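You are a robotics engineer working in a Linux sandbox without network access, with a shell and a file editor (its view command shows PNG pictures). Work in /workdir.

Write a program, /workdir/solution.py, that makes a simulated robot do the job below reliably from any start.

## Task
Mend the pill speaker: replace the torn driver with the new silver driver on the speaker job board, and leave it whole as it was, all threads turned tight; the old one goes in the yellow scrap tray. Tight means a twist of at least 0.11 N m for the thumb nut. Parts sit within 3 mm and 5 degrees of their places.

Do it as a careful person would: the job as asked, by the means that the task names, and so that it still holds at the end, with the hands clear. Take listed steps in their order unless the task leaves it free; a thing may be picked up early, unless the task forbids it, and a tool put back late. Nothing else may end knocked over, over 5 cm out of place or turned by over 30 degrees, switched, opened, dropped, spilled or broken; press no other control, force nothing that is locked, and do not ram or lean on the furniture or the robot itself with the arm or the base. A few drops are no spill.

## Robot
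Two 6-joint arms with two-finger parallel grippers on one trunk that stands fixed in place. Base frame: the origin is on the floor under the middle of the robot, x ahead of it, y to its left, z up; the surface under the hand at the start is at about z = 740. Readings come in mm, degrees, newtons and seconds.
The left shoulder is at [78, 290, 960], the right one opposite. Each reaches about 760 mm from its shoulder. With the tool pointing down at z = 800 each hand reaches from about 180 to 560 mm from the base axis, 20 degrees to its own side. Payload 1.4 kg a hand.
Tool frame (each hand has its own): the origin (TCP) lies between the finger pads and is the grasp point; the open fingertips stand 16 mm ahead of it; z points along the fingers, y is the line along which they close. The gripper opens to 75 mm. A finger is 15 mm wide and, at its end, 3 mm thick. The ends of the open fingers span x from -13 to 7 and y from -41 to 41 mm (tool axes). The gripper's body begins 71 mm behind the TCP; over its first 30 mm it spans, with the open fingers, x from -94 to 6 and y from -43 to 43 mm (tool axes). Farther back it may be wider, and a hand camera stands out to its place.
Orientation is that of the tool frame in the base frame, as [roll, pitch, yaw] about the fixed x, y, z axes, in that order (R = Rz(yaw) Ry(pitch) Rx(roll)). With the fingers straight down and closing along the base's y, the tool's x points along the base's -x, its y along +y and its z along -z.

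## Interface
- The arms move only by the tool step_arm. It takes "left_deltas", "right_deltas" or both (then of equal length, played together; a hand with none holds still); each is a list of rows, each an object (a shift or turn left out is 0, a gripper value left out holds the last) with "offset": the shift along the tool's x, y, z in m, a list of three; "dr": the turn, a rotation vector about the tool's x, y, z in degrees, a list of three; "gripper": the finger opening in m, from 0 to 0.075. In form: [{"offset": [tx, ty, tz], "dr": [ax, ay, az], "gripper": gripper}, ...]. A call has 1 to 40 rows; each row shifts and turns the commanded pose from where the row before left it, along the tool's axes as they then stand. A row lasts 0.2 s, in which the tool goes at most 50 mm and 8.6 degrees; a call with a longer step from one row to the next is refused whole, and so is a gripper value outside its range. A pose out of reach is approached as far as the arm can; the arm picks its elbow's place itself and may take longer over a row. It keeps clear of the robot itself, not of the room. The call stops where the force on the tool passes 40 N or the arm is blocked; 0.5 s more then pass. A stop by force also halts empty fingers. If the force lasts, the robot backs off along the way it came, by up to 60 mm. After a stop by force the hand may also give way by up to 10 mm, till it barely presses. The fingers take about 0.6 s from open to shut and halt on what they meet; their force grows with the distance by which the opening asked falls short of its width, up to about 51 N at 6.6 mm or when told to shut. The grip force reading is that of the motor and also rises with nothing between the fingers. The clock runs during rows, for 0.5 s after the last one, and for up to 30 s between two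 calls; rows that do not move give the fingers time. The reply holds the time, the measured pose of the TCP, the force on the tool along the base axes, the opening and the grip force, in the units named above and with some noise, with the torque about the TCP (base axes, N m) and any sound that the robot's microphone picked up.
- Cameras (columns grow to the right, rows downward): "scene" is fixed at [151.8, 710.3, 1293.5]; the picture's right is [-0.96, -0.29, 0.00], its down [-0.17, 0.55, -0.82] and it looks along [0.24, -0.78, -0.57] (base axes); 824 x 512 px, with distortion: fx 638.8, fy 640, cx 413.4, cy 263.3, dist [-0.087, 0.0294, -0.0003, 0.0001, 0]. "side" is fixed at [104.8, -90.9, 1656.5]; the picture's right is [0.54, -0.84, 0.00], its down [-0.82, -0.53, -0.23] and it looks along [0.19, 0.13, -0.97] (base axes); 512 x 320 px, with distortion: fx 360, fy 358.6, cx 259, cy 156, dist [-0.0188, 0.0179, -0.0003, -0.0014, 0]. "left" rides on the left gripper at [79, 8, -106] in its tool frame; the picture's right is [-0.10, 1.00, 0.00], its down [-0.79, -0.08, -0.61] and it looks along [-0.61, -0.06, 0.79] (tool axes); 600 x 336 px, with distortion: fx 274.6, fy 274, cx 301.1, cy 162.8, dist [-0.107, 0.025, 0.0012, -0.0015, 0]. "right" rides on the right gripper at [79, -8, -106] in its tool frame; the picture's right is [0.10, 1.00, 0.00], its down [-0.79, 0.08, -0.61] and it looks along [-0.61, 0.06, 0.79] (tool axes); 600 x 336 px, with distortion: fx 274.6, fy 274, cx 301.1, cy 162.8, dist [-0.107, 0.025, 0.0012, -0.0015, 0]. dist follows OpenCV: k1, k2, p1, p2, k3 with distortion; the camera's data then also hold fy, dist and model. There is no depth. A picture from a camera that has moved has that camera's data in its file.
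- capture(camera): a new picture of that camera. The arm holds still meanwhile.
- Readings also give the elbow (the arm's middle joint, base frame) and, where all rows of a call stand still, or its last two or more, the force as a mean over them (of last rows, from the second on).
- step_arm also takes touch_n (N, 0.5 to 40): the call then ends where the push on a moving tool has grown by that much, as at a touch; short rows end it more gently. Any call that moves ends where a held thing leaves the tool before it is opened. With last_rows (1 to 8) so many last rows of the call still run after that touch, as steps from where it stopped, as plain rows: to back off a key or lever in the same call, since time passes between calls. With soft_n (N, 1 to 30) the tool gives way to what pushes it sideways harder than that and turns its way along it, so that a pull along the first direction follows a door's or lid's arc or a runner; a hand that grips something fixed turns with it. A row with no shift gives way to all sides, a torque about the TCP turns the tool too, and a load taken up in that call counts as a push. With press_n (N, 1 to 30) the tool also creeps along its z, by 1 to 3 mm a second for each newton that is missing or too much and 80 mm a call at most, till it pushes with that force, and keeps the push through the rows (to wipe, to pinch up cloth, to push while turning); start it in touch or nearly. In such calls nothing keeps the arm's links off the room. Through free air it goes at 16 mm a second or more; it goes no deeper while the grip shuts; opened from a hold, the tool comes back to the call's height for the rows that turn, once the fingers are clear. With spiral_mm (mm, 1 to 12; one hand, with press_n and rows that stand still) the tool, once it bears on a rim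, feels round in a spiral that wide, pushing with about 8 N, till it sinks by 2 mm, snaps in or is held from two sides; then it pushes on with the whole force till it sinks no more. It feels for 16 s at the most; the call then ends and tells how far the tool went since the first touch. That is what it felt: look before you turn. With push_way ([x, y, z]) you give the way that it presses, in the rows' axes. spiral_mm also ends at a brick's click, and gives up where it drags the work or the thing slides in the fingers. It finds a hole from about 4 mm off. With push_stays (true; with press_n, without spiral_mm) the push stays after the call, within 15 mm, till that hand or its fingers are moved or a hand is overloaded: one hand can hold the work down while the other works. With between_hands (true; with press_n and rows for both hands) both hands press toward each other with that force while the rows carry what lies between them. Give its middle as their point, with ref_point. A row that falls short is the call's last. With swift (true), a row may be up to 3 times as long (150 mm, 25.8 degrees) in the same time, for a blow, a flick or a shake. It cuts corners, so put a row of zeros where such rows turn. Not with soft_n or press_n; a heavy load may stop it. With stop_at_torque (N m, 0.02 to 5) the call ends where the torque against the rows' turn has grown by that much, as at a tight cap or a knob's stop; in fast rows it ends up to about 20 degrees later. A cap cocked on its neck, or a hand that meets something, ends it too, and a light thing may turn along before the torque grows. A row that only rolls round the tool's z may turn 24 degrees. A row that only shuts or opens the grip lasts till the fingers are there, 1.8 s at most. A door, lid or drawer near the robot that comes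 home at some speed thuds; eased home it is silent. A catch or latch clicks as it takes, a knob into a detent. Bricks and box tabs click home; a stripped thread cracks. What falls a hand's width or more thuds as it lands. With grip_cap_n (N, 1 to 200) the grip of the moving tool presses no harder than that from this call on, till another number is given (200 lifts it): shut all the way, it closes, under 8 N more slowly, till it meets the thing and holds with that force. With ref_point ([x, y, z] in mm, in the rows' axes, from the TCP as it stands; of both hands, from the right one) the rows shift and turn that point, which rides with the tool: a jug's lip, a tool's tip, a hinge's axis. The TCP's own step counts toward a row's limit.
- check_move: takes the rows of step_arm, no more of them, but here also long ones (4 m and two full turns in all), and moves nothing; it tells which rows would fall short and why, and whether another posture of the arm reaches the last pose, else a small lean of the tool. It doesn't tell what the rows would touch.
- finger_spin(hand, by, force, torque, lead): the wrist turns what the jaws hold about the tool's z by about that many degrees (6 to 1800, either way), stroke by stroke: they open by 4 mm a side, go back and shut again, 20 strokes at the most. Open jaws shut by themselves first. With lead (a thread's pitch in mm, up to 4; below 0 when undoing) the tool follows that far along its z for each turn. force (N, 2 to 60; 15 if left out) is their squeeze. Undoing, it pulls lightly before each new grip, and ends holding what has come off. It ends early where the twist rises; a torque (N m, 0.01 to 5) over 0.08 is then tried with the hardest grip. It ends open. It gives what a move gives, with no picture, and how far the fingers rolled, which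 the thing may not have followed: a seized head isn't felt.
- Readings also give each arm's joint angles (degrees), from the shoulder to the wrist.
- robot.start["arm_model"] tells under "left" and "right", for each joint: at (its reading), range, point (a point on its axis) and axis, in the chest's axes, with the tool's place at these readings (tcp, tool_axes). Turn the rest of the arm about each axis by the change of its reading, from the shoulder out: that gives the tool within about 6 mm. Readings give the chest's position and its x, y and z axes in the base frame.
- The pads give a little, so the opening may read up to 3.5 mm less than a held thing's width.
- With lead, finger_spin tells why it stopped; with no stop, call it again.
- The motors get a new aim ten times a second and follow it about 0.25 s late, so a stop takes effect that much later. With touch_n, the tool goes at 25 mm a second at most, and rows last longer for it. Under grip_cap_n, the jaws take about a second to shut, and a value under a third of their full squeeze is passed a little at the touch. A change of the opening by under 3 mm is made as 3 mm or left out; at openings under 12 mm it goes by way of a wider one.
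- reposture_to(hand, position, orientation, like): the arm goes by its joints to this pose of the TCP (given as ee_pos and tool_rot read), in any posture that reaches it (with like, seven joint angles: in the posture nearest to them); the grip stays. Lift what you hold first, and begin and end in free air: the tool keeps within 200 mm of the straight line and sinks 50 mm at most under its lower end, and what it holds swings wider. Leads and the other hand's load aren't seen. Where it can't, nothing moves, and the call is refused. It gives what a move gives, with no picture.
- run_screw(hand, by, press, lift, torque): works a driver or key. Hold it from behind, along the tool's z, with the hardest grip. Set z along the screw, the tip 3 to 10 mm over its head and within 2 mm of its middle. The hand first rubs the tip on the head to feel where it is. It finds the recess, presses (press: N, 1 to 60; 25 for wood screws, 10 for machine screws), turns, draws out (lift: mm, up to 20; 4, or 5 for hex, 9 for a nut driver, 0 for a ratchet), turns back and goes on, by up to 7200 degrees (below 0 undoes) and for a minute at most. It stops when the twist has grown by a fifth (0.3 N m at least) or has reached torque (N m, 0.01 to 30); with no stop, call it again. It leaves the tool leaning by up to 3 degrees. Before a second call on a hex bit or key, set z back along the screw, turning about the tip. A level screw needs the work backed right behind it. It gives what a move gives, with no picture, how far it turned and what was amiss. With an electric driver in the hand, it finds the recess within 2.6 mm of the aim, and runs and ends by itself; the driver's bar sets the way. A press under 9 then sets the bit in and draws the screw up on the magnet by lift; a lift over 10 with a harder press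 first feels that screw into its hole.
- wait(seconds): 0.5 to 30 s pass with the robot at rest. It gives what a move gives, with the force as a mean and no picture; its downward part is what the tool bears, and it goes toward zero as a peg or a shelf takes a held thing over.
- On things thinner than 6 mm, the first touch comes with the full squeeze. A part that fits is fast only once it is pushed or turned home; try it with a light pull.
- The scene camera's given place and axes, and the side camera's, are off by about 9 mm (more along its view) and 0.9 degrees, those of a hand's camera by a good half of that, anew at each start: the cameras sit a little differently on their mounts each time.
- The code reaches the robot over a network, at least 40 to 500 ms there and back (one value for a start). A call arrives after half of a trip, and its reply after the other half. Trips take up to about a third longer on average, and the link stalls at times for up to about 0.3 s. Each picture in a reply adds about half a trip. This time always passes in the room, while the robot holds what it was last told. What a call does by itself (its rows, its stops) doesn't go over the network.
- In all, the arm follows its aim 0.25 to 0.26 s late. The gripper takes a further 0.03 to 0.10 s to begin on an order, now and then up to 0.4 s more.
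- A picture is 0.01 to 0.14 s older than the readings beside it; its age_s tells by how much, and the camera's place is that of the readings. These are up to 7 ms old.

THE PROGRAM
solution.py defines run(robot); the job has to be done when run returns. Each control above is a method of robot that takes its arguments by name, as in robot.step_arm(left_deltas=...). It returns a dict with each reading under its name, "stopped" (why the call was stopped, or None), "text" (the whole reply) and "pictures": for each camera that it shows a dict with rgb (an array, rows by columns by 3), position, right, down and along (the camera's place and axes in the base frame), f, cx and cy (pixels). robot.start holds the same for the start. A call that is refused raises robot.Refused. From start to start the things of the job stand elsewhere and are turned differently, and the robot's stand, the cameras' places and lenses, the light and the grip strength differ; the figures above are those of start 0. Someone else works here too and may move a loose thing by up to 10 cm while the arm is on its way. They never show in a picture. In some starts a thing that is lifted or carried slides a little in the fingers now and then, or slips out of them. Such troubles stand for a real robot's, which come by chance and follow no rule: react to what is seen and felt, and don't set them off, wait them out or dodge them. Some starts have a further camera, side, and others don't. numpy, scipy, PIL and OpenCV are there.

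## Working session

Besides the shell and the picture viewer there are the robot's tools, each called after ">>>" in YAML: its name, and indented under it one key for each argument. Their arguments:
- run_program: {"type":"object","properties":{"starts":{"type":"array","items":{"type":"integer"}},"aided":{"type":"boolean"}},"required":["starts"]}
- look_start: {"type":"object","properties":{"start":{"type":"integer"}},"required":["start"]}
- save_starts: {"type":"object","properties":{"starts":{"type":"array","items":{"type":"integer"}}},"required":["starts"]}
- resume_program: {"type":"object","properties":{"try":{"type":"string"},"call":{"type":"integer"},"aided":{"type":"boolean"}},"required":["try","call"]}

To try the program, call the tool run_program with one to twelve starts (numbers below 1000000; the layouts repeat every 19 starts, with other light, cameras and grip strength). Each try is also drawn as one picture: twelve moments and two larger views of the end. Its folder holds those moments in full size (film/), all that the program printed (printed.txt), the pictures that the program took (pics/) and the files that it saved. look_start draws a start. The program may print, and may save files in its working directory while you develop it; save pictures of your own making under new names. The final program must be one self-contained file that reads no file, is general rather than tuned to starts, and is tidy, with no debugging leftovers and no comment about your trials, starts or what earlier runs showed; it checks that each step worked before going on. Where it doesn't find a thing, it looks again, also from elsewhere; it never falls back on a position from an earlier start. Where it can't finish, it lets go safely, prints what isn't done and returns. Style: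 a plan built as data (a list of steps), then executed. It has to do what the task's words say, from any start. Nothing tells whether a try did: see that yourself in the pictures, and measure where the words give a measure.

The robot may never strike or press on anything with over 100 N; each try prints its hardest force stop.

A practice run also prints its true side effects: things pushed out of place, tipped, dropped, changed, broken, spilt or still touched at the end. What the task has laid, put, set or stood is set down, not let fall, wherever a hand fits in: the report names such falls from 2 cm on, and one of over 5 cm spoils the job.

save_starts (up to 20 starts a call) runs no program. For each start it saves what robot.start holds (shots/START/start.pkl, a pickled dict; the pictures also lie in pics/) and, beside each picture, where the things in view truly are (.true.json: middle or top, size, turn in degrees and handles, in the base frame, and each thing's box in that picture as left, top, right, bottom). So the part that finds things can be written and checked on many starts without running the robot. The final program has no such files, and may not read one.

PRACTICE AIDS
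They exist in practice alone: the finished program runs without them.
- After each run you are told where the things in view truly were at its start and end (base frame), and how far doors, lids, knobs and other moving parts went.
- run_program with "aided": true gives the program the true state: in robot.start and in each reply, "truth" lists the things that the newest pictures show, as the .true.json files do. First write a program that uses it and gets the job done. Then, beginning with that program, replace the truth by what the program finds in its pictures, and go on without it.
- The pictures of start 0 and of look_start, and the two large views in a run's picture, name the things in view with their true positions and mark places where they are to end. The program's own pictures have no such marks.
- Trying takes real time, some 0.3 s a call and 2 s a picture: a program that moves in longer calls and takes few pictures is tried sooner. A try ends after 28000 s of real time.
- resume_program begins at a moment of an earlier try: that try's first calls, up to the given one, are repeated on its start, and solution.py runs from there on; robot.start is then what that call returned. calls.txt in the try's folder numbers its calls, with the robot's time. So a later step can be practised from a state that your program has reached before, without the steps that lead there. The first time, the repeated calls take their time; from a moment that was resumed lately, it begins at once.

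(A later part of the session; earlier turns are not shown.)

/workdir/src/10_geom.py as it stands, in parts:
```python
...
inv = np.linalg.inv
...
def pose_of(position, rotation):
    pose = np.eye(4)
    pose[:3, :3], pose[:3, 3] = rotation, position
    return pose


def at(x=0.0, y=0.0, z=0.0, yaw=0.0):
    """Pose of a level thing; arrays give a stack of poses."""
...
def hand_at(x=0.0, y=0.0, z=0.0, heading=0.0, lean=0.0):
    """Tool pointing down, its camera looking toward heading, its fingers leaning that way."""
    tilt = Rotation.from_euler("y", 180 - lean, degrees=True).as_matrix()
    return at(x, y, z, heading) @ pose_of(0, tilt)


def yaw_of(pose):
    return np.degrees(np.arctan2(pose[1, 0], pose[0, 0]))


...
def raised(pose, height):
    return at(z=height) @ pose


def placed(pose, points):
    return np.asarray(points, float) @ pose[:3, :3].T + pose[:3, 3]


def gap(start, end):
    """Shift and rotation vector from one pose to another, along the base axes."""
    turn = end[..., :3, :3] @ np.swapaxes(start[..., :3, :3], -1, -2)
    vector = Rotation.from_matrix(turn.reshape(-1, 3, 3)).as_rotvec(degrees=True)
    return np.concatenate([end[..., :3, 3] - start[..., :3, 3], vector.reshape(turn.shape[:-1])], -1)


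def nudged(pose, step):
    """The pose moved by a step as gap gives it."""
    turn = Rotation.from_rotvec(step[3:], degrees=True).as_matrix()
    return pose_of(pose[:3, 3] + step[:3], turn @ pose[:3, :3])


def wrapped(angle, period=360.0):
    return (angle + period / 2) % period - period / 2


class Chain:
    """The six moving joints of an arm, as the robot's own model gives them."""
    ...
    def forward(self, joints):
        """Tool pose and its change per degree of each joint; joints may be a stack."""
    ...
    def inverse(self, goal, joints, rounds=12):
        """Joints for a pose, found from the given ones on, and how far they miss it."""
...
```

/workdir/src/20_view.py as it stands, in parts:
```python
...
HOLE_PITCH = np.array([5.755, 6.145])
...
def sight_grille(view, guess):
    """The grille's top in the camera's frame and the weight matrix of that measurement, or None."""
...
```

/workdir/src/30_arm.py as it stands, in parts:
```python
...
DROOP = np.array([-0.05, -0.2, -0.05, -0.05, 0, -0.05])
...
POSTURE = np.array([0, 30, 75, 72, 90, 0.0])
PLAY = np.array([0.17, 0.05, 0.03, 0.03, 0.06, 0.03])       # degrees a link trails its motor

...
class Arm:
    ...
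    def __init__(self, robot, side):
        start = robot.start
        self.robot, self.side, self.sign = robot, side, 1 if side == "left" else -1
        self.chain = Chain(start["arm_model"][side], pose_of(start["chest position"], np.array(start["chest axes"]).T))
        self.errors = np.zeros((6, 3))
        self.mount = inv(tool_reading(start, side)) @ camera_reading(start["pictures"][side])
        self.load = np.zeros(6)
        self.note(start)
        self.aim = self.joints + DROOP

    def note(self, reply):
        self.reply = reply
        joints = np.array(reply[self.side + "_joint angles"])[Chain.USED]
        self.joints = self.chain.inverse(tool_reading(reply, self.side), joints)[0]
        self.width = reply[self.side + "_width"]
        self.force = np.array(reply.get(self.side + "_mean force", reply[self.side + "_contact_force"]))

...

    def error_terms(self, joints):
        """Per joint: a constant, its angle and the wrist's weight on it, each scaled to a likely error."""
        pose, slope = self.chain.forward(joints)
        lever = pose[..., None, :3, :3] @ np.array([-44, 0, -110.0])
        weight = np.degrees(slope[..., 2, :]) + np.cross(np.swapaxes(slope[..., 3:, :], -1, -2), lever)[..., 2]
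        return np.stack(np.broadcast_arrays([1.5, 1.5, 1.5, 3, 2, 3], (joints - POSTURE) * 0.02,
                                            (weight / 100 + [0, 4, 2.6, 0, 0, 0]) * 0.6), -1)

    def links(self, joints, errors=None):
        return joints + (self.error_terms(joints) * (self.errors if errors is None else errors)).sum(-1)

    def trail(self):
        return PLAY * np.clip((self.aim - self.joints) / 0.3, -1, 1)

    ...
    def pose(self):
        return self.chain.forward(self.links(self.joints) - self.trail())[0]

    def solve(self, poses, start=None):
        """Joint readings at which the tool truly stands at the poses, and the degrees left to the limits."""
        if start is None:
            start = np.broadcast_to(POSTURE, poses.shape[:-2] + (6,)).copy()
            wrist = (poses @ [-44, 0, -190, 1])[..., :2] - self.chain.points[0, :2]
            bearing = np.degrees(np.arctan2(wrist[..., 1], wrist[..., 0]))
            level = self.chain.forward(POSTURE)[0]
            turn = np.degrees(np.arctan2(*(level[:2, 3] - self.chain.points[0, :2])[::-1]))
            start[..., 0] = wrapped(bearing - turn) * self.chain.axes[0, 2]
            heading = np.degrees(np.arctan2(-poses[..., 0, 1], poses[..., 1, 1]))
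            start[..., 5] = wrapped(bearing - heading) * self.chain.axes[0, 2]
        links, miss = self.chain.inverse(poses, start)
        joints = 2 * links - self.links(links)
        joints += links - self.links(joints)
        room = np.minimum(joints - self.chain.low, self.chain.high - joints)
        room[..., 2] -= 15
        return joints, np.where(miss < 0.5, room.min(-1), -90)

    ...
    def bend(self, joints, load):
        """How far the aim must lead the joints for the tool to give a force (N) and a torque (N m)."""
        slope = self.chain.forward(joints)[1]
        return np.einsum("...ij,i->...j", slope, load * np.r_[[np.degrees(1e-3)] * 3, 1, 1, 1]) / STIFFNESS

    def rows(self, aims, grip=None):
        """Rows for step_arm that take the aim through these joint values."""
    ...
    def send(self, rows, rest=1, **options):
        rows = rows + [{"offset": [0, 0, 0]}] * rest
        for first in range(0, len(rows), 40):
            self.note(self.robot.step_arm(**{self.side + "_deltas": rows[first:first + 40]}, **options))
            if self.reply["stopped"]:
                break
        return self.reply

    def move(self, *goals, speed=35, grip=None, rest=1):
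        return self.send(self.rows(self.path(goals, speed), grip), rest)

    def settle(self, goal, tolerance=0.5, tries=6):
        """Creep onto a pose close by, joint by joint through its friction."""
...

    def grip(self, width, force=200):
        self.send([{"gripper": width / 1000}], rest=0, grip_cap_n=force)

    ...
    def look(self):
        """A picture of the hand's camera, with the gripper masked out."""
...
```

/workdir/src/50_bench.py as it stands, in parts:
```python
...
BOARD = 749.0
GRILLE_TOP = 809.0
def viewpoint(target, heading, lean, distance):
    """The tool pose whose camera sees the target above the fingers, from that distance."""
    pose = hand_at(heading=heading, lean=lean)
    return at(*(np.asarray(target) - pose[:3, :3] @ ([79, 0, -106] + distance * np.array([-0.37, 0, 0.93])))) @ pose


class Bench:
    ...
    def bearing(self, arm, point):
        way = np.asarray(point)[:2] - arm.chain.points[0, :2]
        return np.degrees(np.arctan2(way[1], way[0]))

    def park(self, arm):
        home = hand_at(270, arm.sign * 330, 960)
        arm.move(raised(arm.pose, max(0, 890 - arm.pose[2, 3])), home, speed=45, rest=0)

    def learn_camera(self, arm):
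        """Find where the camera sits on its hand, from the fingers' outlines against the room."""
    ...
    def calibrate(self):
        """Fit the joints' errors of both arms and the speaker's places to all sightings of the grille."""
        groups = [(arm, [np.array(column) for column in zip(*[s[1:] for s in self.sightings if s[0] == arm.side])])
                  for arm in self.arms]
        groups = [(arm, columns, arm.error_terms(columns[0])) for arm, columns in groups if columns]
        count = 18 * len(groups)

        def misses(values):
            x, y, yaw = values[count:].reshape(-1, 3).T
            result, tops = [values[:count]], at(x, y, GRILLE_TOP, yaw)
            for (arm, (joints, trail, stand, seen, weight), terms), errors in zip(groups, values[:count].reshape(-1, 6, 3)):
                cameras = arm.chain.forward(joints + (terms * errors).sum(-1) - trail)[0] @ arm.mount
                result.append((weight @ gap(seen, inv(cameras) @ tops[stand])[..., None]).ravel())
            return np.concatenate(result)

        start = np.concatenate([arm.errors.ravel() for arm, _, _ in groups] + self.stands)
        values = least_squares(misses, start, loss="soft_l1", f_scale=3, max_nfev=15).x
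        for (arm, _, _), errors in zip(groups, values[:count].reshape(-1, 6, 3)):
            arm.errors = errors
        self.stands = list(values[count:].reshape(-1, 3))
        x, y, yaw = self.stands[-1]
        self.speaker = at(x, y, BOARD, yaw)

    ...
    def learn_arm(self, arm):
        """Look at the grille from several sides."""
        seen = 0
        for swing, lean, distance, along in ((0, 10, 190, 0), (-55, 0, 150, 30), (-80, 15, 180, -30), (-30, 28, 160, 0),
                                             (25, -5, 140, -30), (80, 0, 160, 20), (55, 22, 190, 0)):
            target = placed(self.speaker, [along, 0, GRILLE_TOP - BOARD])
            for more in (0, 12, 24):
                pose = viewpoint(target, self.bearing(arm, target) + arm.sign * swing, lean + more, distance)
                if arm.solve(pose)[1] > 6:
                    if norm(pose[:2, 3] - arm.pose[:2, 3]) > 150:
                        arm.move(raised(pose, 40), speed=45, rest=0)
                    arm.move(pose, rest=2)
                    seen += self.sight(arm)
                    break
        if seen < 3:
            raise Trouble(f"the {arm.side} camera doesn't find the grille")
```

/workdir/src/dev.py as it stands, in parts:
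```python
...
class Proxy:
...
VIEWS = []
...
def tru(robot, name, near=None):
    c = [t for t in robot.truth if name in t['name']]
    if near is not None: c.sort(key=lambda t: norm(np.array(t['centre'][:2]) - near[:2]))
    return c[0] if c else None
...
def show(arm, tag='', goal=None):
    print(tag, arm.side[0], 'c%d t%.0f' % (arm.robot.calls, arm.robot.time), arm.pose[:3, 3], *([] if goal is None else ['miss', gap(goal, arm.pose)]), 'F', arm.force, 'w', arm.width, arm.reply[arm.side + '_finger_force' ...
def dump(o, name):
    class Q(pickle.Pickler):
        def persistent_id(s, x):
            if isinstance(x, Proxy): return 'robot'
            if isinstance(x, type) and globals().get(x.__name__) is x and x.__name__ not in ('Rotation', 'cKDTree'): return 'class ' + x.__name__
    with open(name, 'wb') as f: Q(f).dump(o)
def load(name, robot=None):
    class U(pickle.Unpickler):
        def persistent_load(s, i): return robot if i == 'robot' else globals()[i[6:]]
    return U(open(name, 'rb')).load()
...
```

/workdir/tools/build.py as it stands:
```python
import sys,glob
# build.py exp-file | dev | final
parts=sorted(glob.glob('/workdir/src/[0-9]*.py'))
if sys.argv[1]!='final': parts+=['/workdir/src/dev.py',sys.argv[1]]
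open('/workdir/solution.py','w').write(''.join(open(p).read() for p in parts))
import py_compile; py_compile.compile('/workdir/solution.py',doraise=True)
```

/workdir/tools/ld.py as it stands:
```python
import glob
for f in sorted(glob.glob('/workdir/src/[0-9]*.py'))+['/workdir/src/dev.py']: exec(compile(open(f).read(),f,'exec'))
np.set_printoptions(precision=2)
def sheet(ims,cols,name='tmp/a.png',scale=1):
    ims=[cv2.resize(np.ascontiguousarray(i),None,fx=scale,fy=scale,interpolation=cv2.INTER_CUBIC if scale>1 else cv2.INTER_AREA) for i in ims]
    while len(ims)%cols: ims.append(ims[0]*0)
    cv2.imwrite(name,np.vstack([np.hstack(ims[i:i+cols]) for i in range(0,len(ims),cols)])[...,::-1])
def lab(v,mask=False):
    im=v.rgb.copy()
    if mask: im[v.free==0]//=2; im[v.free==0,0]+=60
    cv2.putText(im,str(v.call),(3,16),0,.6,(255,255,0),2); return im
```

View /workdir/tmp/a.png

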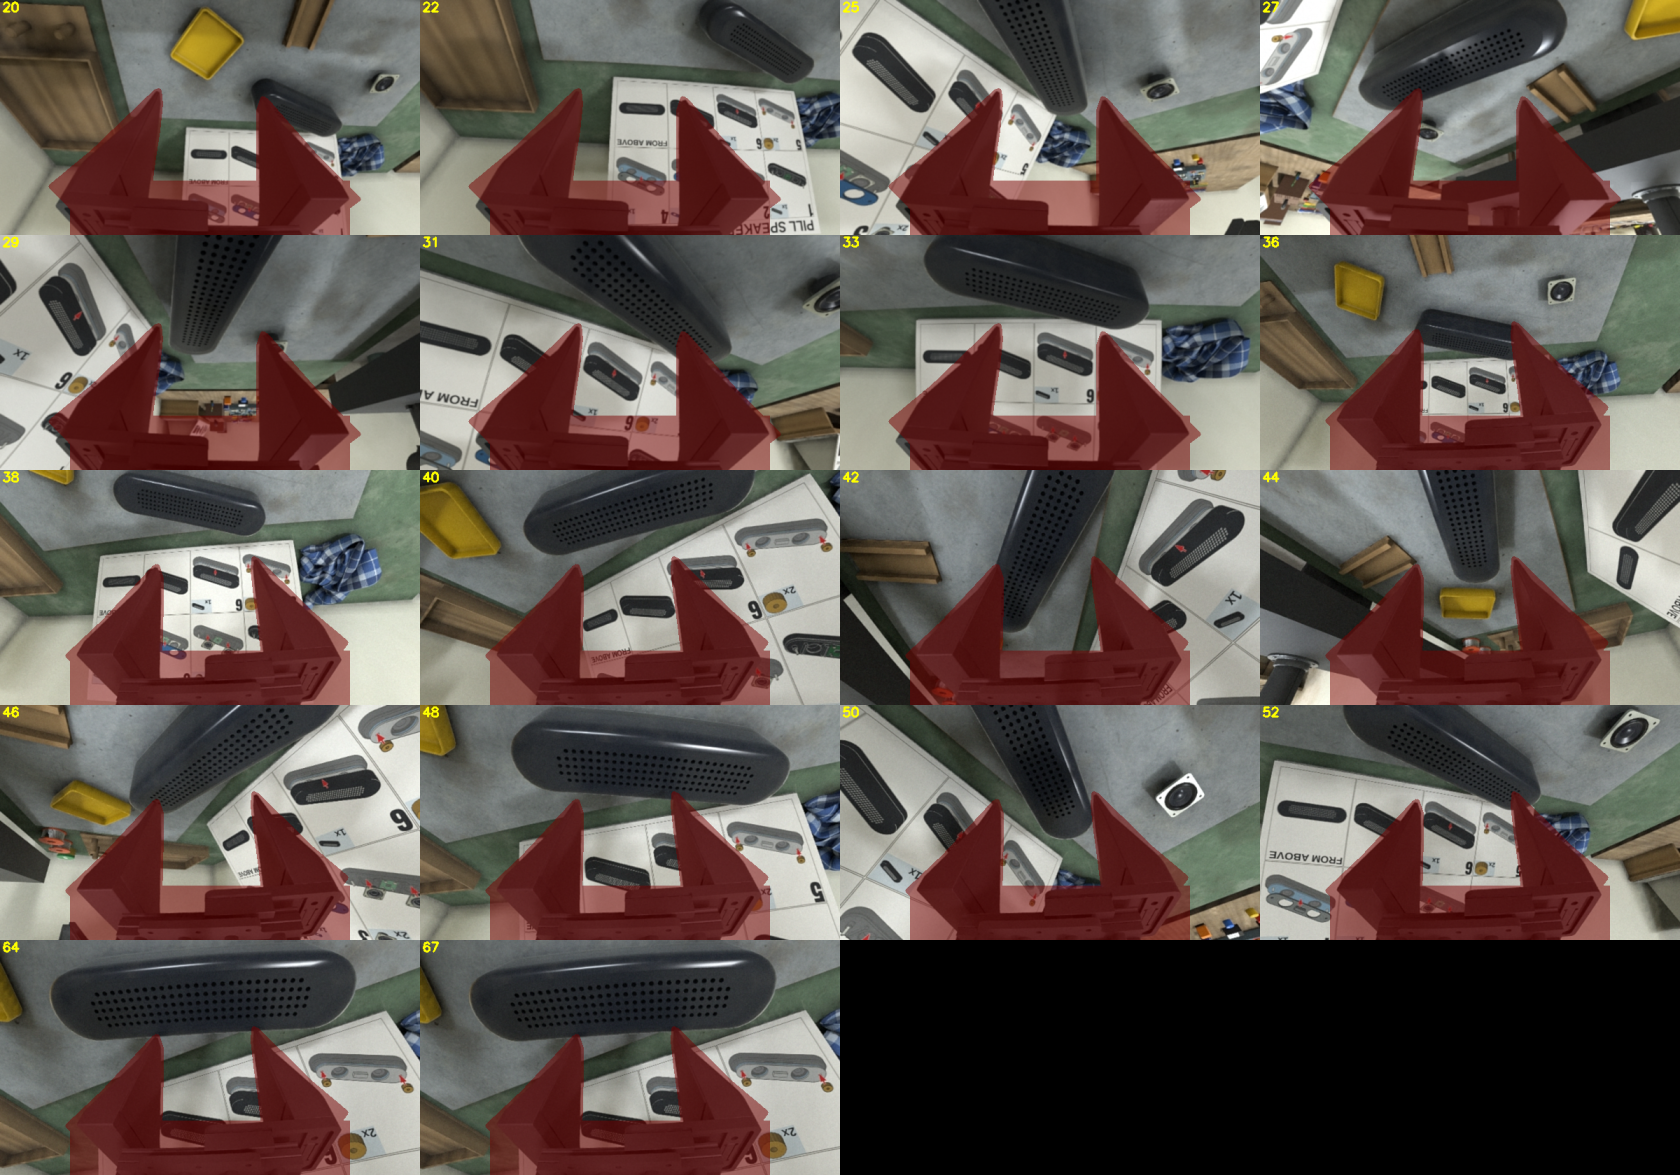

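```bash
cd /workdir; cat > tools/cal7.py <<'E'
exec(open('tools/ld.py').read())
ALL=pickle.load(open('tmp/cal3.pkl','rb'))
for run,side,cd,M,D,G in ALL:
    M=M.copy(); M[:3,3]-=[-.25,0,.66]
    C=Chain.__new__(Chain); C.__dict__=cd
    E=[];Q=[];DQ=[]
    for q,lag,I,uv,K,dd in D:
        XX=np.c_[I*HOLE_PITCH,np.zeros(len(I))]
        ok,rv,tv=cv2.solvePnP(XX,uv,K,dd); T=G@inv(pose_of(tv[:,0],cv2.Rodrigues(rv)[0]))@inv(M)
        E.append(gap(C.forward(q)[0],T)); Q.append(q); DQ.append(C.inverse(T,q)[0]-q+PLAY*np.clip(lag/.3,-1,1))
    E=np.array(E);Q=np.array(Q);DQ=np.array(DQ)
    print(run,side,'err',E.mean(0),'sd',E.std(0)); print('    dq',DQ.mean(0),'sd',DQ.std(0),'slope/100',np.array([np.polyfit(Q[:,i],DQ[:,i],1)[0]*100 for i in range(6)]))
E
python tools/cal7.py
python - <<'E'
exec(open('tools/ld.py').read())
rec,press=load('runs/009_start0/rec.pkl'); b=load('runs/009_start0/cal.pkl'); a=b.left
q0=rec[0][1]; G=raised(b.speaker,60); t0=None
for aim,q,s,F in rec:
    if s is None: continue
    T=G@inv(s[0])@inv(a.mount); d=gap(a.chain.forward(a.links(q))[0],T)
    dd=inv(a.chain.forward(a.links(q))[0]@a.mount); e=placed(at(yaw=19),(a.chain.forward(a.links(q))[0]@a.mount@s[0])[:3,3]-G[:3,3])
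    print('lag',aim-q,'q',q-q0,'seen',e)
E
```

```text
007_start0 left err [ -2.99 -10.39  -3.25  -3.09  -2.58  -1.13] sd [1.98 2.28 2.65 0.4  0.73 0.21]
    dq [ 1.03 -3.11  5.41 -6.19 -1.08 -0.08] sd [0.36 0.92 1.79 1.28 0.28 0.43] slope/100 [  3.53  -7.47 -11.84  -9.87   0.32  -0.69]
007_start0 right err [-3.23  3.57 -2.37  1.79 -0.58  0.32] sd [1.16 1.03 1.04 0.13 0.38 0.14]
    dq [ 0.33 -2.64  5.59 -4.68 -0.81  0.08] sd [0.13 0.68 1.49 0.86 0.2  0.11] slope/100 [  1.03  -9.03 -15.51  -8.77  -1.28  -0.11]
007_start7 left err [-3.26 -6.94 -3.06 -2.37 -2.81  5.49] sd [3.42 1.68 2.29 1.01 0.34 0.21]
    dq [ 0.62 -2.97  4.97 -5.4   0.01  6.24] sd [0.26 0.54 1.1  0.88 0.17 0.27] slope/100 [ 2.42 -3.59 -7.77 -6.71 -0.42 -0.58]
007_start7 right err [ 2.   -4.75 -5.8  -1.1   0.72  0.1 ] sd [1.15 0.81 1.01 0.12 0.23 0.15]
    dq [-0.48  1.15 -0.86  1.01  0.12 -0.63] sd [0.09 0.49 1.03 0.65 0.17 0.12] slope/100 [-0.98  2.97  4.68  3.32 -1.4   0.02]
007_start9 left err [ 2.05  7.75 -4.36  2.21  1.68  0.21] sd [1.47 1.46 1.   0.3  0.46 0.14]
    dq [-0.62  2.34 -2.68  2.97  0.77 -0.51] sd [0.22 0.58 1.24 0.76 0.26 0.28] slope/100 [-1.92  4.29  6.99  3.27 -0.4   0.03]
007_start9 right err [ 2.05 -5.31 -4.25 -0.62  1.88 -0.38] sd [0.86 1.17 0.95 0.12 0.17 0.15]
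    dq [-0.79  2.38 -3.47  2.86 -0.86 -0.44] sd [0.13 0.66 1.29 0.78 0.17 0.12] slope/100 [-1.23 -0.36  3.27  6.63 -1.4   0.16]
lag [ 0.54 -1.06  0.83  0.73 -0.21 -0.2 ] q [ 0.03  0.05 -0.12  0.19  0.07  0.03] seen [-1.46 -1.73  0.45]
lag [ 0.58 -0.48  0.53  1.39 -0.23  0.18] q [ 0.15 -0.22  0.47 -0.17  0.4  -0.05] seen [-1.98 -1.28  0.35]
lag [ 0.69 -0.04  0.56  1.8  -0.03  0.44] q [ 0.19 -0.36  0.75 -0.28  0.49 -0.01] seen [-2.52 -1.27  0.44]
lag [0.77 0.42 0.56 2.3  0.06 0.67] q [ 0.25 -0.52  1.05 -0.48  0.7   0.06] seen [-2.73 -1.13  0.33]
lag [0.85 0.8  0.68 2.66 0.17 0.9 ] q [ 0.32 -0.6   1.23 -0.54  0.89  0.13] seen [-3.04 -0.98  0.16]
lag [0.94 1.08 1.01 2.88 0.3  0.93] q [ 0.39 -0.59  1.19 -0.46  1.07  0.4 ] seen [-3.1  -1.08  0.26]
lag [1.03 1.43 1.21 3.05 0.36 0.77] q [ 0.45 -0.63  1.3  -0.34  1.3   0.86] seen [-3.7  -1.01  0.23]
lag [1.11 1.78 1.42 3.31 0.4  0.7 ] q [ 0.52 -0.69  1.39 -0.29  1.57  1.23] seen [-3.93 -0.96  0.24]
lag [1.21 2.11 1.67 3.58 0.51 0.85] q [ 0.56 -0.71  1.44 -0.27  1.75  1.38] seen [-4.06 -0.72  0.19]
lag [1.08 1.84 1.34 3.3  0.32 0.47] q [ 0.55 -0.74  1.47 -0.29  1.65  1.46] seen [-4.02 -0.97  0.21]
lag [0.91 1.44 1.24 2.89 0.02 0.15] q [ 0.56 -0.64  1.27 -0.18  1.64  1.48] seen [-3.69 -1.17  0.16]
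lag [ 0.73  1.11  1.05  2.51 -0.28 -0.18] q [ 0.6  -0.61  1.15 -0.1   1.64  1.51] seen [-3.67 -1.42  0.4 ]
lag [ 0.63  0.73  0.88  2.12 -0.36 -0.43] q [ 0.55 -0.54  1.03  0.    1.43  1.45] seen [-3.67 -1.69  0.3 ]
lag [ 0.47  0.32  0.81  1.7  -0.66 -0.73] q [ 0.55 -0.43  0.8   0.12  1.43  1.46] seen [-3.39 -1.83  0.4 ]
lag [ 0.33  0.15  0.32  1.58 -0.9  -0.92] q [ 0.54 -0.55  0.99 -0.06  1.36  1.35] seen [-3.28 -1.88  0.41]
lag [ 0.26 -0.29  0.23  1.21 -0.94 -0.55] q [ 0.47 -0.41  0.77  0.01  1.1   0.67] seen [-3.   -1.38  0.21]
lag [ 0.16 -0.47 -0.2   0.97 -0.67 -0.39] q [ 0.41 -0.53  0.91 -0.05  0.53  0.21] seen [-2.43 -1.07  0.33]
lag [ 0.14 -0.69 -0.6   0.76 -0.69 -0.45] q [ 0.28 -0.61  1.01 -0.14  0.25 -0.02] seen [-1.83 -0.56  0.27]
lag [-0.03 -1.01 -0.81  0.45 -0.71 -0.57] q [ 0.3  -0.59  0.91 -0.13 -0.03 -0.2 ] seen [-1.49 -0.76  0.24]
lag [-0.11 -1.27 -1.15  0.25 -0.53 -0.7 ] q [ 0.24 -0.64  0.96 -0.24 -0.5  -0.37] seen [-1.22 -0.53  0.08]
lag [-0.2  -1.67 -0.86 -0.14 -0.45 -0.35] q [ 0.18 -0.53  0.36 -0.14 -0.89 -1.02] seen [-0.72 -0.27  0.05]
lag [-0.31 -1.93 -0.85 -0.1  -0.38 -0.41] q [ 0.13 -0.57  0.06 -0.48 -1.25 -1.26] seen [-0.72 -0.34 -0.22]
lag [-0.32 -1.2  -1.27  0.21 -0.67 -0.49] q [-0.   -1.6   0.17 -1.1  -1.27 -1.49] seen [-0.96 -0.33 -0.12]
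lag [-0.25 -1.48 -1.57  0.28 -0.54 -0.46] q [-0.23 -1.62  0.18 -1.46 -1.7  -1.81] seen [-1.06 -0.15 -0.27]
```

```bash
cd /workdir; cat > tools/cal8.py <<'E'
exec(open('tools/ld.py').read())
ALL=pickle.load(open('tmp/cal3.pkl','rb'))
for run,side,cd,M,D,G in ALL:
    M=M.copy(); M[:3,3]-=[-.25,0,.66]
    C=Chain.__new__(Chain); C.__dict__=cd
    q=np.array([d[0] for d in D]); lag=np.array([d[1] for d in D]); P=[];W=[]
    for _,_,I,uv,K,dd in D:
        XX=np.c_[I*HOLE_PITCH,np.zeros(len(I))]
        ok,rv,tv=cv2.solvePnP(XX,uv,K,dd); T=pose_of(tv[:,0],cv2.Rodrigues(rv)[0]); P.append(T)
    P=np.array(P); W=1/np.array([.4,.4,.4,.2,.2,.12])
    T0,Jm=C.forward(q); w=(T0@[-44,0,-110,1])[:,:3]-T0[:,:3,3]
    g=(Jm[:,2]*57.3+np.cross(Jm[:,3:].transpose(0,2,1),w[:,None])[...,2])/100
    s=np.clip(lag/.3,-1,1)
    def ap(T,d):
        T=T.copy(); T[:,:3,3]+=d[:,:3]; T[:,:3,:3]=Rotation.from_rotvec(d[:,3:],degrees=True).as_matrix()@T[:,:3,:3]; return T
    def mA(x): return C.forward(q+x[:6]*4-s*(PLAY+x[6:12]*.05)+(g-g.mean(0))*x[12:18]+(q-q.mean(0))*.03*x[18:24])[0]
    def mB(x):
        T=C.forward(q+x[:6]-s*(PLAY+x[6:12]*.05))[0]
        return ap(T,np.c_[np.zeros((len(q),3)),Jm[:,3:]@x[12:18]*4])
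    def mC(x):
        T=C.forward(q+x[:6]-s*(PLAY+x[6:12]*.05)+(g-g.mean(0))*x[18:24]*.3)[0]
        return ap(T,np.c_[np.zeros((len(q),3)),Jm[:,3:]@x[12:18]*4])
    def mD(x):
        T=C.forward(q+x[:6]*4-s*(PLAY+x[6:12]*.05))[0]
        return ap(T,np.c_[np.tile(x[12:15]*10,(len(q),1)),np.zeros((len(q),3))])
    def mE(x):
        T=C.forward(q+x[:6]*4-s*(PLAY+x[6:12]*.05))[0]
        return T@nudged(np.eye(4),x[12:18]*[10,10,10,3,3,3])
    def mF(x):
        T=C.forward(q+x[:6]*4-s*(PLAY+x[6:12]*.05))[0]
        return nudged(np.eye(4),x[12:18]*[20,20,20,1,1,1])@T
    print(run,side,len(D))
    for m in (mA,mB,mC,mD,mE,mF):
        def res(x): return gap(inv(m(x[3:])@M)@G@at(x[0],x[1],0,x[2]),P)
        r=least_squares(lambda x:np.r_[(res(x)*W).ravel(),x[:3]*2,x[3:]],np.zeros(27)); e=res(r.x)
        print('  ',m.__name__,'cost %.0f'%(2*r.cost),np.sqrt((e**2).mean(0)),*([r.x[3:9],r.x[15:21]*4] if m==mB else [r.x[3:9]*4,r.x[15:18]*10] if m==mD else []))
E
python tools/cal8.py
```

```text
007_start0 left 30
   mA cost 463 [0.53 0.63 0.49 0.34 0.31 0.18]
   mB cost 780 [0.66 0.9  0.73 0.23 0.27 0.12] [ 0.68  0.48 -0.39 -2.52 -2.02 -2.33] [-1.08 -0.54 -0.54 -0.54  0.74 -0.08]
   mC cost 601 [0.63 0.74 0.56 0.31 0.28 0.13]
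   mD cost 283 [0.44 0.49 0.52 0.24 0.28 0.14] [-0.56  0.45  0.14 -4.6  -1.33 -1.89] [-18.08  -1.1    2.36]
   mE cost 874 [0.62 0.92 0.55 0.31 0.29 0.14]
   mF cost 212 [0.37 0.37 0.38 0.22 0.28 0.13]
007_start0 right 12
   mA cost 90 [0.4  0.46 0.39 0.2  0.24 0.13]
   mB cost 117 [0.61 0.65 0.57 0.17 0.09 0.08] [ 0.21  0.34  0.07 -0.64 -1.29  0.55] [-0.41 -0.5  -0.5  -0.5   0.47 -0.9 ]
   mC cost 82 [0.48 0.48 0.48 0.12 0.12 0.06]
   mD cost 102 [0.62 0.59 0.41 0.2  0.15 0.13] [ 0.38  0.22 -0.37 -1.58 -0.86  0.09] [-4.57 -5.65 -3.45]
   mE cost 209 [0.71 0.9  0.46 0.14 0.12 0.14]
   mF cost 83 [0.54 0.56 0.28 0.21 0.16 0.1 ]
007_start7 left 29
   mA cost 312 [0.49 0.6  0.42 0.26 0.22 0.17]
   mB cost 558 [0.52 0.69 0.78 0.16 0.16 0.07] [ 0.2   0.22  0.13 -2.25 -1.01  5.35] [-0.25 -0.54 -0.54 -0.54  0.92 -0.89]
   mC cost 362 [0.5  0.56 0.42 0.2  0.17 0.08]
   mD cost 248 [0.52 0.61 0.43 0.2  0.18 0.14] [-0.24  0.01  1.08 -4.52 -0.21  5.26] [-13.07   2.62   3.24]
   mE cost 584 [0.58 0.85 0.58 0.2  0.2  0.1 ]
   mF cost 122 [0.42 0.32 0.36 0.16 0.12 0.08]
007_start7 right 12
   mA cost 72 [0.32 0.51 0.41 0.18 0.16 0.09]
   mB cost 46 [0.33 0.4  0.24 0.16 0.12 0.07] [-0.92  0.42  0.6   0.04 -1.12 -0.36] [-0.35  0.1   0.1   0.1   1.12 -1.04]
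   mC cost 42 [0.31 0.36 0.22 0.15 0.12 0.07]
   mD cost 83 [0.31 0.61 0.46 0.2  0.17 0.1 ] [-0.44  0.26  0.33  0.7  -0.02 -0.63] [ 2.34  1.09 -1.91]
   mE cost 75 [0.38 0.56 0.41 0.23 0.1  0.06]
   mF cost 42 [0.24 0.31 0.25 0.15 0.16 0.1 ]
007_start9 left 30
   mA cost 294 [0.53 0.57 0.43 0.24 0.28 0.11]
   mB cost 375 [0.69 0.61 0.39 0.21 0.26 0.09] [-0.92  0.12  0.92  0.67 -0.01  0.52] [ 0.28  0.33  0.33  0.33  0.77 -0.33]
   mC cost 289 [0.5  0.56 0.33 0.2  0.26 0.11]
   mD cost 294 [0.56 0.57 0.53 0.23 0.28 0.1 ] [0.21 0.03 0.99 1.69 0.66 0.41] [10.94  0.53 -1.01]
   mE cost 429 [0.67 0.64 0.45 0.19 0.25 0.1 ]
   mF cost 222 [0.55 0.44 0.37 0.22 0.25 0.1 ]
007_start9 right 12
   mA cost 59 [0.23 0.57 0.31 0.13 0.17 0.08]
   mB cost 74 [0.3  0.65 0.36 0.17 0.14 0.08] [-0.81  0.76 -0.37  0.82 -0.95 -0.32] [-0.1   0.2   0.2   0.2   0.12  0.42]
   mC cost 69 [0.27 0.61 0.34 0.16 0.13 0.08]
   mD cost 69 [0.22 0.64 0.42 0.17 0.14 0.08] [-0.44  0.83 -0.33  1.3  -0.86 -0.04] [ 4.14 -0.52  0.71]
   mE cost 66 [0.3  0.62 0.28 0.14 0.15 0.08]
   mF cost 63 [0.24 0.6  0.41 0.14 0.15 0.08]
```

```bash
cd /workdir; python - <<'E'
s=open('tools/cal8.py').read()
i=s.index("    print(run,side,len(D))")
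s=s[:i]+'''    c0=at(400,0,800)
    def mF(x,k=0):
        T=C.forward(q+x[:6]*3-s*(PLAY+x[6:12]*.05)+k*(g-g.mean(0))*x[18:24]*.3)[0]
        return c0@nudged(np.eye(4),x[12:18]*[20,20,20,1,1,1])@inv(c0)@T
    def mG(x): return mF(x,1)
    def mH(x):
        T=mF(x,0); T[:,:3,3]+=(T0[:,:3,3]-c0[:3,3])*x[18:21]*.02; return T
    print(run,side,len(D))
    for m in (mF,mG,mH):
        def res(x): return gap(inv(m(x[3:])@M)@G@at(x[0],x[1],0,x[2]),P)
        r=least_squares(lambda x:np.r_[(res(x)*W).ravel(),x[:3]*2,x[3:]],np.zeros(27)); e=res(r.x); x=r.x[3:]
        print('  ',m.__name__,'cost %.0f'%(2*r.cost),np.sqrt((e**2).mean(0)),*([x[:6]*3,x[12:18]*[20,20,20,1,1,1],PLAY+x[6:12]*.05] if m==mF else [x[18:24]]))
'''
open('tools/cal9.py','w').write(s)
E
python tools/cal9.py
```

```text
007_start0 left 30
   mF cost 213 [0.37 0.37 0.38 0.22 0.28 0.13] [-0.57  0.79 -0.06 -4.5  -1.78 -2.01] [-16.48   0.14   3.42   0.31  -0.53   0.28] [0.14 0.02 0.03 0.03 0.07 0.02]
   mG cost 201 [0.37 0.38 0.36 0.2  0.26 0.13] [-0.    0.04 -0.19 -1.23  0.44  0.  ]
   mH cost 207 [0.37 0.35 0.34 0.22 0.28 0.13] [-0.54 -0.08 -0.25  0.    0.    0.  ]
007_start0 right 12
   mF cost 83 [0.54 0.56 0.28 0.21 0.16 0.1 ] [ 0.36  0.34 -0.18 -1.91 -1.26  0.28] [-3.46 -7.3  -1.21 -0.37 -0.39  0.1 ] [0.2  0.03 0.02 0.01 0.05 0.02]
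   mG cost 70 [0.49 0.42 0.33 0.19 0.17 0.09] [ 0.   -1.24  0.3  -0.44 -0.38  0.  ]
   mH cost 69 [0.5  0.42 0.28 0.18 0.16 0.09] [-1.11 -0.29  1.26  0.    0.    0.  ]
007_start7 left 29
   mF cost 125 [0.42 0.32 0.36 0.16 0.12 0.08] [-0.32  0.39  0.89 -4.47 -0.75  5.17] [-11.78   3.96   4.57   0.43  -0.62   0.13] [0.16 0.01 0.01 0.03 0.08 0.02]
   mG cost 106 [0.36 0.28 0.31 0.16 0.13 0.08] [ 0.   -0.73  0.39 -1.36  0.25 -0.  ]
   mH cost 113 [0.41 0.27 0.37 0.15 0.12 0.07] [-0.64 -0.53 -0.11  0.    0.    0.  ]
007_start7 right 12
   mF cost 41 [0.24 0.31 0.25 0.15 0.16 0.1 ] [-0.53  0.    0.48  0.73 -0.79 -0.62] [ 4.6  -0.63 -2.49 -0.67 -0.6   0.01] [0.19 0.07 0.02 0.02 0.09 0.06]
   mG cost 41 [0.23 0.31 0.24 0.15 0.16 0.1 ] [ 0.    0.04 -0.11 -0.54  0.07 -0.  ]
   mH cost 41 [0.23 0.3  0.25 0.15 0.16 0.1 ] [-0.14 -0.26  0.12  0.    0.    0.  ]
007_start9 left 30
   mF cost 221 [0.55 0.44 0.37 0.22 0.25 0.1 ] [0.07 0.34 0.75 1.77 0.19 0.37] [11.31  1.46 -0.18  0.38 -0.48 -0.18] [0.19 0.07 0.   0.07 0.04 0.03]
   mG cost 184 [0.44 0.41 0.29 0.2  0.24 0.1 ] [-0.   -0.04 -0.5  -1.99 -0.33 -0.  ]
   mH cost 214 [0.54 0.42 0.35 0.23 0.24 0.1 ] [-0.52 -0.37 -0.05  0.    0.    0.  ]
007_start9 right 12
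   mF cost 63 [0.24 0.6  0.41 0.14 0.15 0.08] [-0.42 -0.25 -0.2   1.51 -1.01 -0.03] [ 4.05 -1.92 -6.97 -0.62  0.41  0.03] [0.16 0.05 0.02 0.02 0.06 0.02]
   mG cost 60 [0.23 0.58 0.38 0.14 0.14 0.08] [ 0.    0.2  -0.47 -0.89 -0.9   0.  ]
   mH cost 61 [0.24 0.57 0.42 0.14 0.15 0.08] [-0.63  0.1  -0.25  0.    0.    0.  ]
```

```bash
cd /workdir; python - <<'E'
s=open('src/30_arm.py').read()
i=s.index("    def error_terms"); j=s.index("    def trail")
s=s[:i]+'''    def set_errors(self, errors):
        """Rows, each in units of its likely size: the joints' offsets, their sag, the shift of the arm's base."""
        self.errors = errors
        middle = at(400, 0, 800)
        self.base = middle @ nudged(np.eye(4), errors[2] * [20, 20, 20, 0.5, 0.5, 0.5]) @ inv(middle)

    def strain(self, joints):
        """How hard the wrist's weight bears on each joint, compared with the usual posture."""
        pose, slope = self.chain.forward(joints)
        lever = pose[..., None, :3, :3] @ np.array([-44, 0, -110.0])
        weight = np.degrees(slope[..., 2, :]) + np.cross(np.swapaxes(slope[..., 3:, :], -1, -2), lever)[..., 2]
        return weight / 100 + [0, 4, 2.6, 0, 0, 0]

    def links(self, joints, strain=None):
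        strain = self.strain(joints) if strain is None else strain
        return joints + self.errors[0] * [0.6, 0.7, 0.7, 3, 1.5, 3] + self.errors[1] * strain * 0.3

'''+s[j:]
s=s.replace("        self.errors = np.zeros((6, 3))\n","        self.set_errors(np.zeros((3, 6)))\n")
s=s.replace("return self.chain.forward(self.links(self.joints) - self.trail())[0]","return self.base @ self.chain.forward(self.links(self.joints) - self.trail())[0]")
i=s.index("            level = self.chain.forward(POSTURE)"); j=s.index("            heading = np.degrees")
s=s[:i]+"            start[..., 0] = bearing * self.chain.axes[0, 2]\n"+s[j:]
s=s.replace("self.chain.inverse(poses, start)","self.chain.inverse(inv(self.base) @ poses, start)")
s=s.replace("PLAY = np.array([0.17, 0.05, 0.03, 0.03, 0.06, 0.03])","PLAY = np.array([0.17, 0.04, 0.02, 0.03, 0.06, 0.03])")
s=s.replace('''    def grip(self''','''    def pushing(self, joints, force):
        """Rows that make the tool, held at these joints, push upward with a force (downward below 0)."""
        aim = joints + DROOP + self.bend(joints, np.array([0, 0, force, 0, 0, 0.0]))
        return self.rows(self.aim + np.outer([0.25, 0.5, 0.75, 1], aim - self.aim))

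    def grip(self''')
open('src/30_arm.py','w').write(s)
s=open('src/50_bench.py').read()
i=s.index("        groups = [(arm, columns, arm.error_terms"); j=s.index("        self.stands = list(")
s=s[:i]+'''        groups = [(arm, columns, arm.strain(columns[0])) for arm, columns in groups if columns]
        count = 18 * len(groups)

        def misses(values):
            x, y, yaw = values[count:].reshape(-1, 3).T
            result, tops = [values[:count]], at(x, y, GRILLE_TOP, yaw)
            for (arm, columns, strain), errors in zip(groups, values[:count].reshape(-1, 3, 6)):
                joints, trail, stand, seen, weight = columns
                arm.set_errors(errors)
                tools = arm.base @ arm.chain.forward(arm.links(joints, strain) - trail)[0]
                result.append((weight @ gap(seen, inv(tools @ arm.mount) @ tops[stand])[..., None]).ravel())
                result.append((tools - arm.chain.forward(joints)[0])[:, :3, 3].mean(0) / 7)
            return np.concatenate(result)

        start = np.concatenate([arm.errors.ravel() for arm, _, _ in groups] + self.stands)
        values = least_squares(misses, start, loss="soft_l1", f_scale=3, x_scale="jac", max_nfev=20).x
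        misses(values)
'''+s[j:]
i=s.index("        for swing, lean, distance, along in"); j=s.index("                if arm.solve(pose)[1] > 6")
s=s[:i]+'''        for swing, lean, distance, along in ((0, 10, 190, 0), (-50, 0, 170, 25), (-80, 15, 190, -25), (-30, 26, 170, 0),
                                             (25, -5, 170, -25), (80, 0, 175, 20), (55, 22, 200, 0)):
            target = placed(self.speaker, [along, 0, GRILLE_TOP - BOARD])
            heading = self.bearing(arm, target) + arm.sign * swing
            if abs(wrapped(heading - yaw_of(self.speaker), 180)) < 45:
                target = placed(at(*placed(self.speaker, [0, 0, GRILLE_TOP - BOARD]), heading), [-35, 0, 0])
            for more in (0, 12, 24):
                pose = viewpoint(target, heading, lean + more, distance)
                pose = raised(pose, max(0, GRILLE_TOP + 40 - pose[2, 3]))
'''+s[j:]
s=s.replace('''    def park(self''','''    def together(self, rows):
        """Play rows, given by arm, on both arms at once."""
        length = max(len(part) for part in rows.values()) + 2
        reply = self.robot.step_arm(**{arm.side + "_deltas": part + [{"offset": [0, 0, 0]}] * (length - len(part))
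                                       for arm, part in rows.items()})
        for arm in self.arms:
            arm.note(reply)
        return reply

    def park(self''')
open('src/50_bench.py','w').write(s)
E
python - <<'E'
exec(open('/workdir/tools/ld.py').read())
import time
b=load('/workdir/runs/009_start0/cal.pkl')
for a in b.arms: a.set_errors(np.zeros((3,6)))
b.stands=[np.array([405.,91,70])]
t=time.time(); b.calibrate(); print(time.time()-t,b.stands,b.left.errors,b.right.errors,sep='\n')
L,R=b.arms; S=b.speaker
for lean in (25,30,38):
  for u in (-60,-40,-20):
    print(lean,u,R.solve(S@hand_at(u,0,17,0,lean)), L.solve(S@hand_at(u+75,0,50,180,42)))
E
cat > exp/e2.py <<'E'
def run(robot):
    robot = Proxy(robot); b = Bench(robot); L, R = b.arms
    try:
        t = tru(robot, 'grille'); b.speaker = at(*t['centre'][:2], BOARD, t['yaw'] + 180)
        for a in b.arms: b.learn_camera(a); b.park(a)
        for a in (R, L):
            b.learn_arm(a); print(a.side, b.speaker[:2, 3], yaw_of(b.speaker), len(b.sightings))
            b.park(a)
        dump(b, 'cal.pkl'); print('checkpoint', robot.calls)
        pose = viewpoint(placed(b.speaker, [0, 0, 60]), -19, 0, 160)
        L.move(raised(pose, 30)); L.move(pose, speed=8); show(L, 'slow', pose); print(L.settle(pose))
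        rec = []
        for k, d in enumerate([.15] * 22 + [-.15] * 30):
            L.send(L.rows(np.array([L.aim + d * np.array([.4, 1, 1, .7, .7, .7])])))
            s = None
            if k % 2: v = L.look(); s = sight_grille(v, raised(b.speaker, 60))
            rec.append((L.aim, L.joints, s, L.force))
        dump(rec, 'rec.pkl')
    finally:
        dump(VIEWS, 'views.pkl')
E
python tools/build.py exp/e2.py
```

```text
0.37999582290649414
[array([409.1 ,  93.19,  70.43])]
[[-0.48  0.2   0.36 -1.35 -1.24 -0.74]
 [-0.   -0.88 -0.07 -0.15 -0.41  0.  ]
 [-0.47  0.14  0.07  0.54 -1.17  0.44]]
[[-0.44  0.06 -0.18 -0.56 -0.65 -0.04]
 [-0.   -0.28  0.43 -0.05 -0.37  0.  ]
 [-0.22 -0.04 -0.13  0.05 -0.27 -0.39]]
25 -60 (array([ 43.92,  45.4 ,  91.74,  22.12,  79.85, -24.61]), array(65.88)) (array([ 17.41,  42.48,  92.27,  51.89,  49.45, -91.4 ]), array(26.6))
25 -40 (array([ 45.04,  48.78,  85.32,  24.96,  80.27, -23.56]), array(63.04)) (array([ 14.63,  43.41,  90.67,  55.08,  49.65, -95.15]), array(22.85))
25 -20 (array([ 46.07,  52.45,  78.28,  28.15,  80.67, -22.59]), array(59.85)) (array([ 11.87,  44.54,  88.73,  58.37,  49.97, -98.83]), array(19.17))
30 -60 (array([ 43.05,  42.85,  98.16,  13.78,  77.39, -24.43]), array(61.84)) (array([ 17.41,  42.48,  92.27,  51.89,  49.45, -91.4 ]), array(26.6))
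30 -40 (array([ 44.23,  45.97,  92.25,  16.32,  77.93, -23.34]), array(67.75)) (array([ 14.63,  43.41,  90.67,  55.08,  49.65, -95.15]), array(22.85))
30 -20 (array([ 45.33,  49.32,  85.84,  19.15,  78.43, -22.35]), array(68.68)) (array([ 11.87,  44.54,  88.73,  58.37,  49.97, -98.83]), array(19.17))
38 -60 (array([ 41.58,  40.02, 107.36,   0.2 ,  73.36, -23.7 ]), array(52.64)) (array([ 17.41,  42.48,  92.27,  51.89,  49.45, -91.4 ]), array(26.6))
38 -40 (array([ 42.88,  42.8 , 102.03,   2.4 ,  74.1 , -22.58]), array(57.97)) (array([ 14.63,  43.41,  90.67,  55.08,  49.65, -95.15]), array(22.85))
38 -20 (array([ 44.08,  45.74,  96.34,   4.85,  74.78, -21.55]), array(63.66)) (array([ 11.87,  44.54,  88.73,  58.37,  49.97, -98.83]), array(19.17))
```

>>> run_program:
  starts: [0]
  aided: true

```text
start 0: the program ran to its end; ended at 158 s after 132 calls; force stops 0; side effects: none; picture: runs/010_start0/film.png
truly, at the start (base frame, mm): pill speaker housing middle [405.0, 91.0, 776.0], turned -109.0 degrees; silver driver middle [323.0, 259.0, 762.0], turned -83.0 degrees; pill speaker grille middle [405.0, 91.0, 790.0], turned -109.0 degrees; yellow scrap tray top [291.0, -118.0, 753.0], turned 148.0 degrees; scrap tray middle [291.0, -118.0, 759.0], turned -32.0 degrees; speaker job board middle [315.0, 46.0, 744.0], turned -89.0 degrees; parts rest middle [220.0, 44.0, 756.0], turned -89.0 degrees; solder reel middle [181.0, -340.0, 754.0], turned -85.0 degrees; speaker leaflet middle [612.0, 61.0, 873.0], turned -90.0 degrees; solder reel middle [181.0, -426.0, 754.0], turned -94.0 degrees; wooden caddy middle [421.0, -430.0, 762.0], turned -90.0 degrees
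truly, at the end (base frame, mm): pill speaker housing middle [405.0, 91.0, 776.0], turned -109.0 degrees; silver driver middle [323.0, 259.0, 762.0], turned -83.0 degrees; pill speaker grille middle [405.0, 91.0, 790.0], turned -109.0 degrees; yellow scrap tray top [291.0, -118.0, 753.0], turned 148.0 degrees; speaker job board middle [315.0, 46.0, 744.0], turned -89.0 degrees; speaker leaflet middle [612.0, 61.0, 873.0], turned -90.0 degrees; parts rest middle [220.0, 44.0, 756.0], turned -89.0 degrees; solder reel middle [181.0, -340.0, 754.0], turned -85.0 degrees; scrap tray middle [291.0, -118.0, 759.0], turned -32.0 degrees; wooden caddy middle [421.0, -430.0, 762.0], turned -90.0 degrees; flux tin middle [181.0, -510.0, 755.0], turned -90.0 degrees; blue cloth middle [597.0, 384.0, 762.0], its own corners [[616.0, 322.0, 741.0], [536.0, 291.0, 758.0], [568.0, 447.0, 741.0], [738.0, 339.0, 760.0]], 19% lying open
right [409.1  88.3] 71.10675620931377 6
left [409.1  93.5] 70.51001956583785 13
checkpoint 48
slow l c50 t83 [426.2  88.4 851.4] miss [-1.5  1.3 -0.4 -0.   0.2  0.1] F [-1.8  0.6  2.4] w 75.0 0.0
[ 0.3  0.3 -0.1  0.  -0.1  0.3]
```

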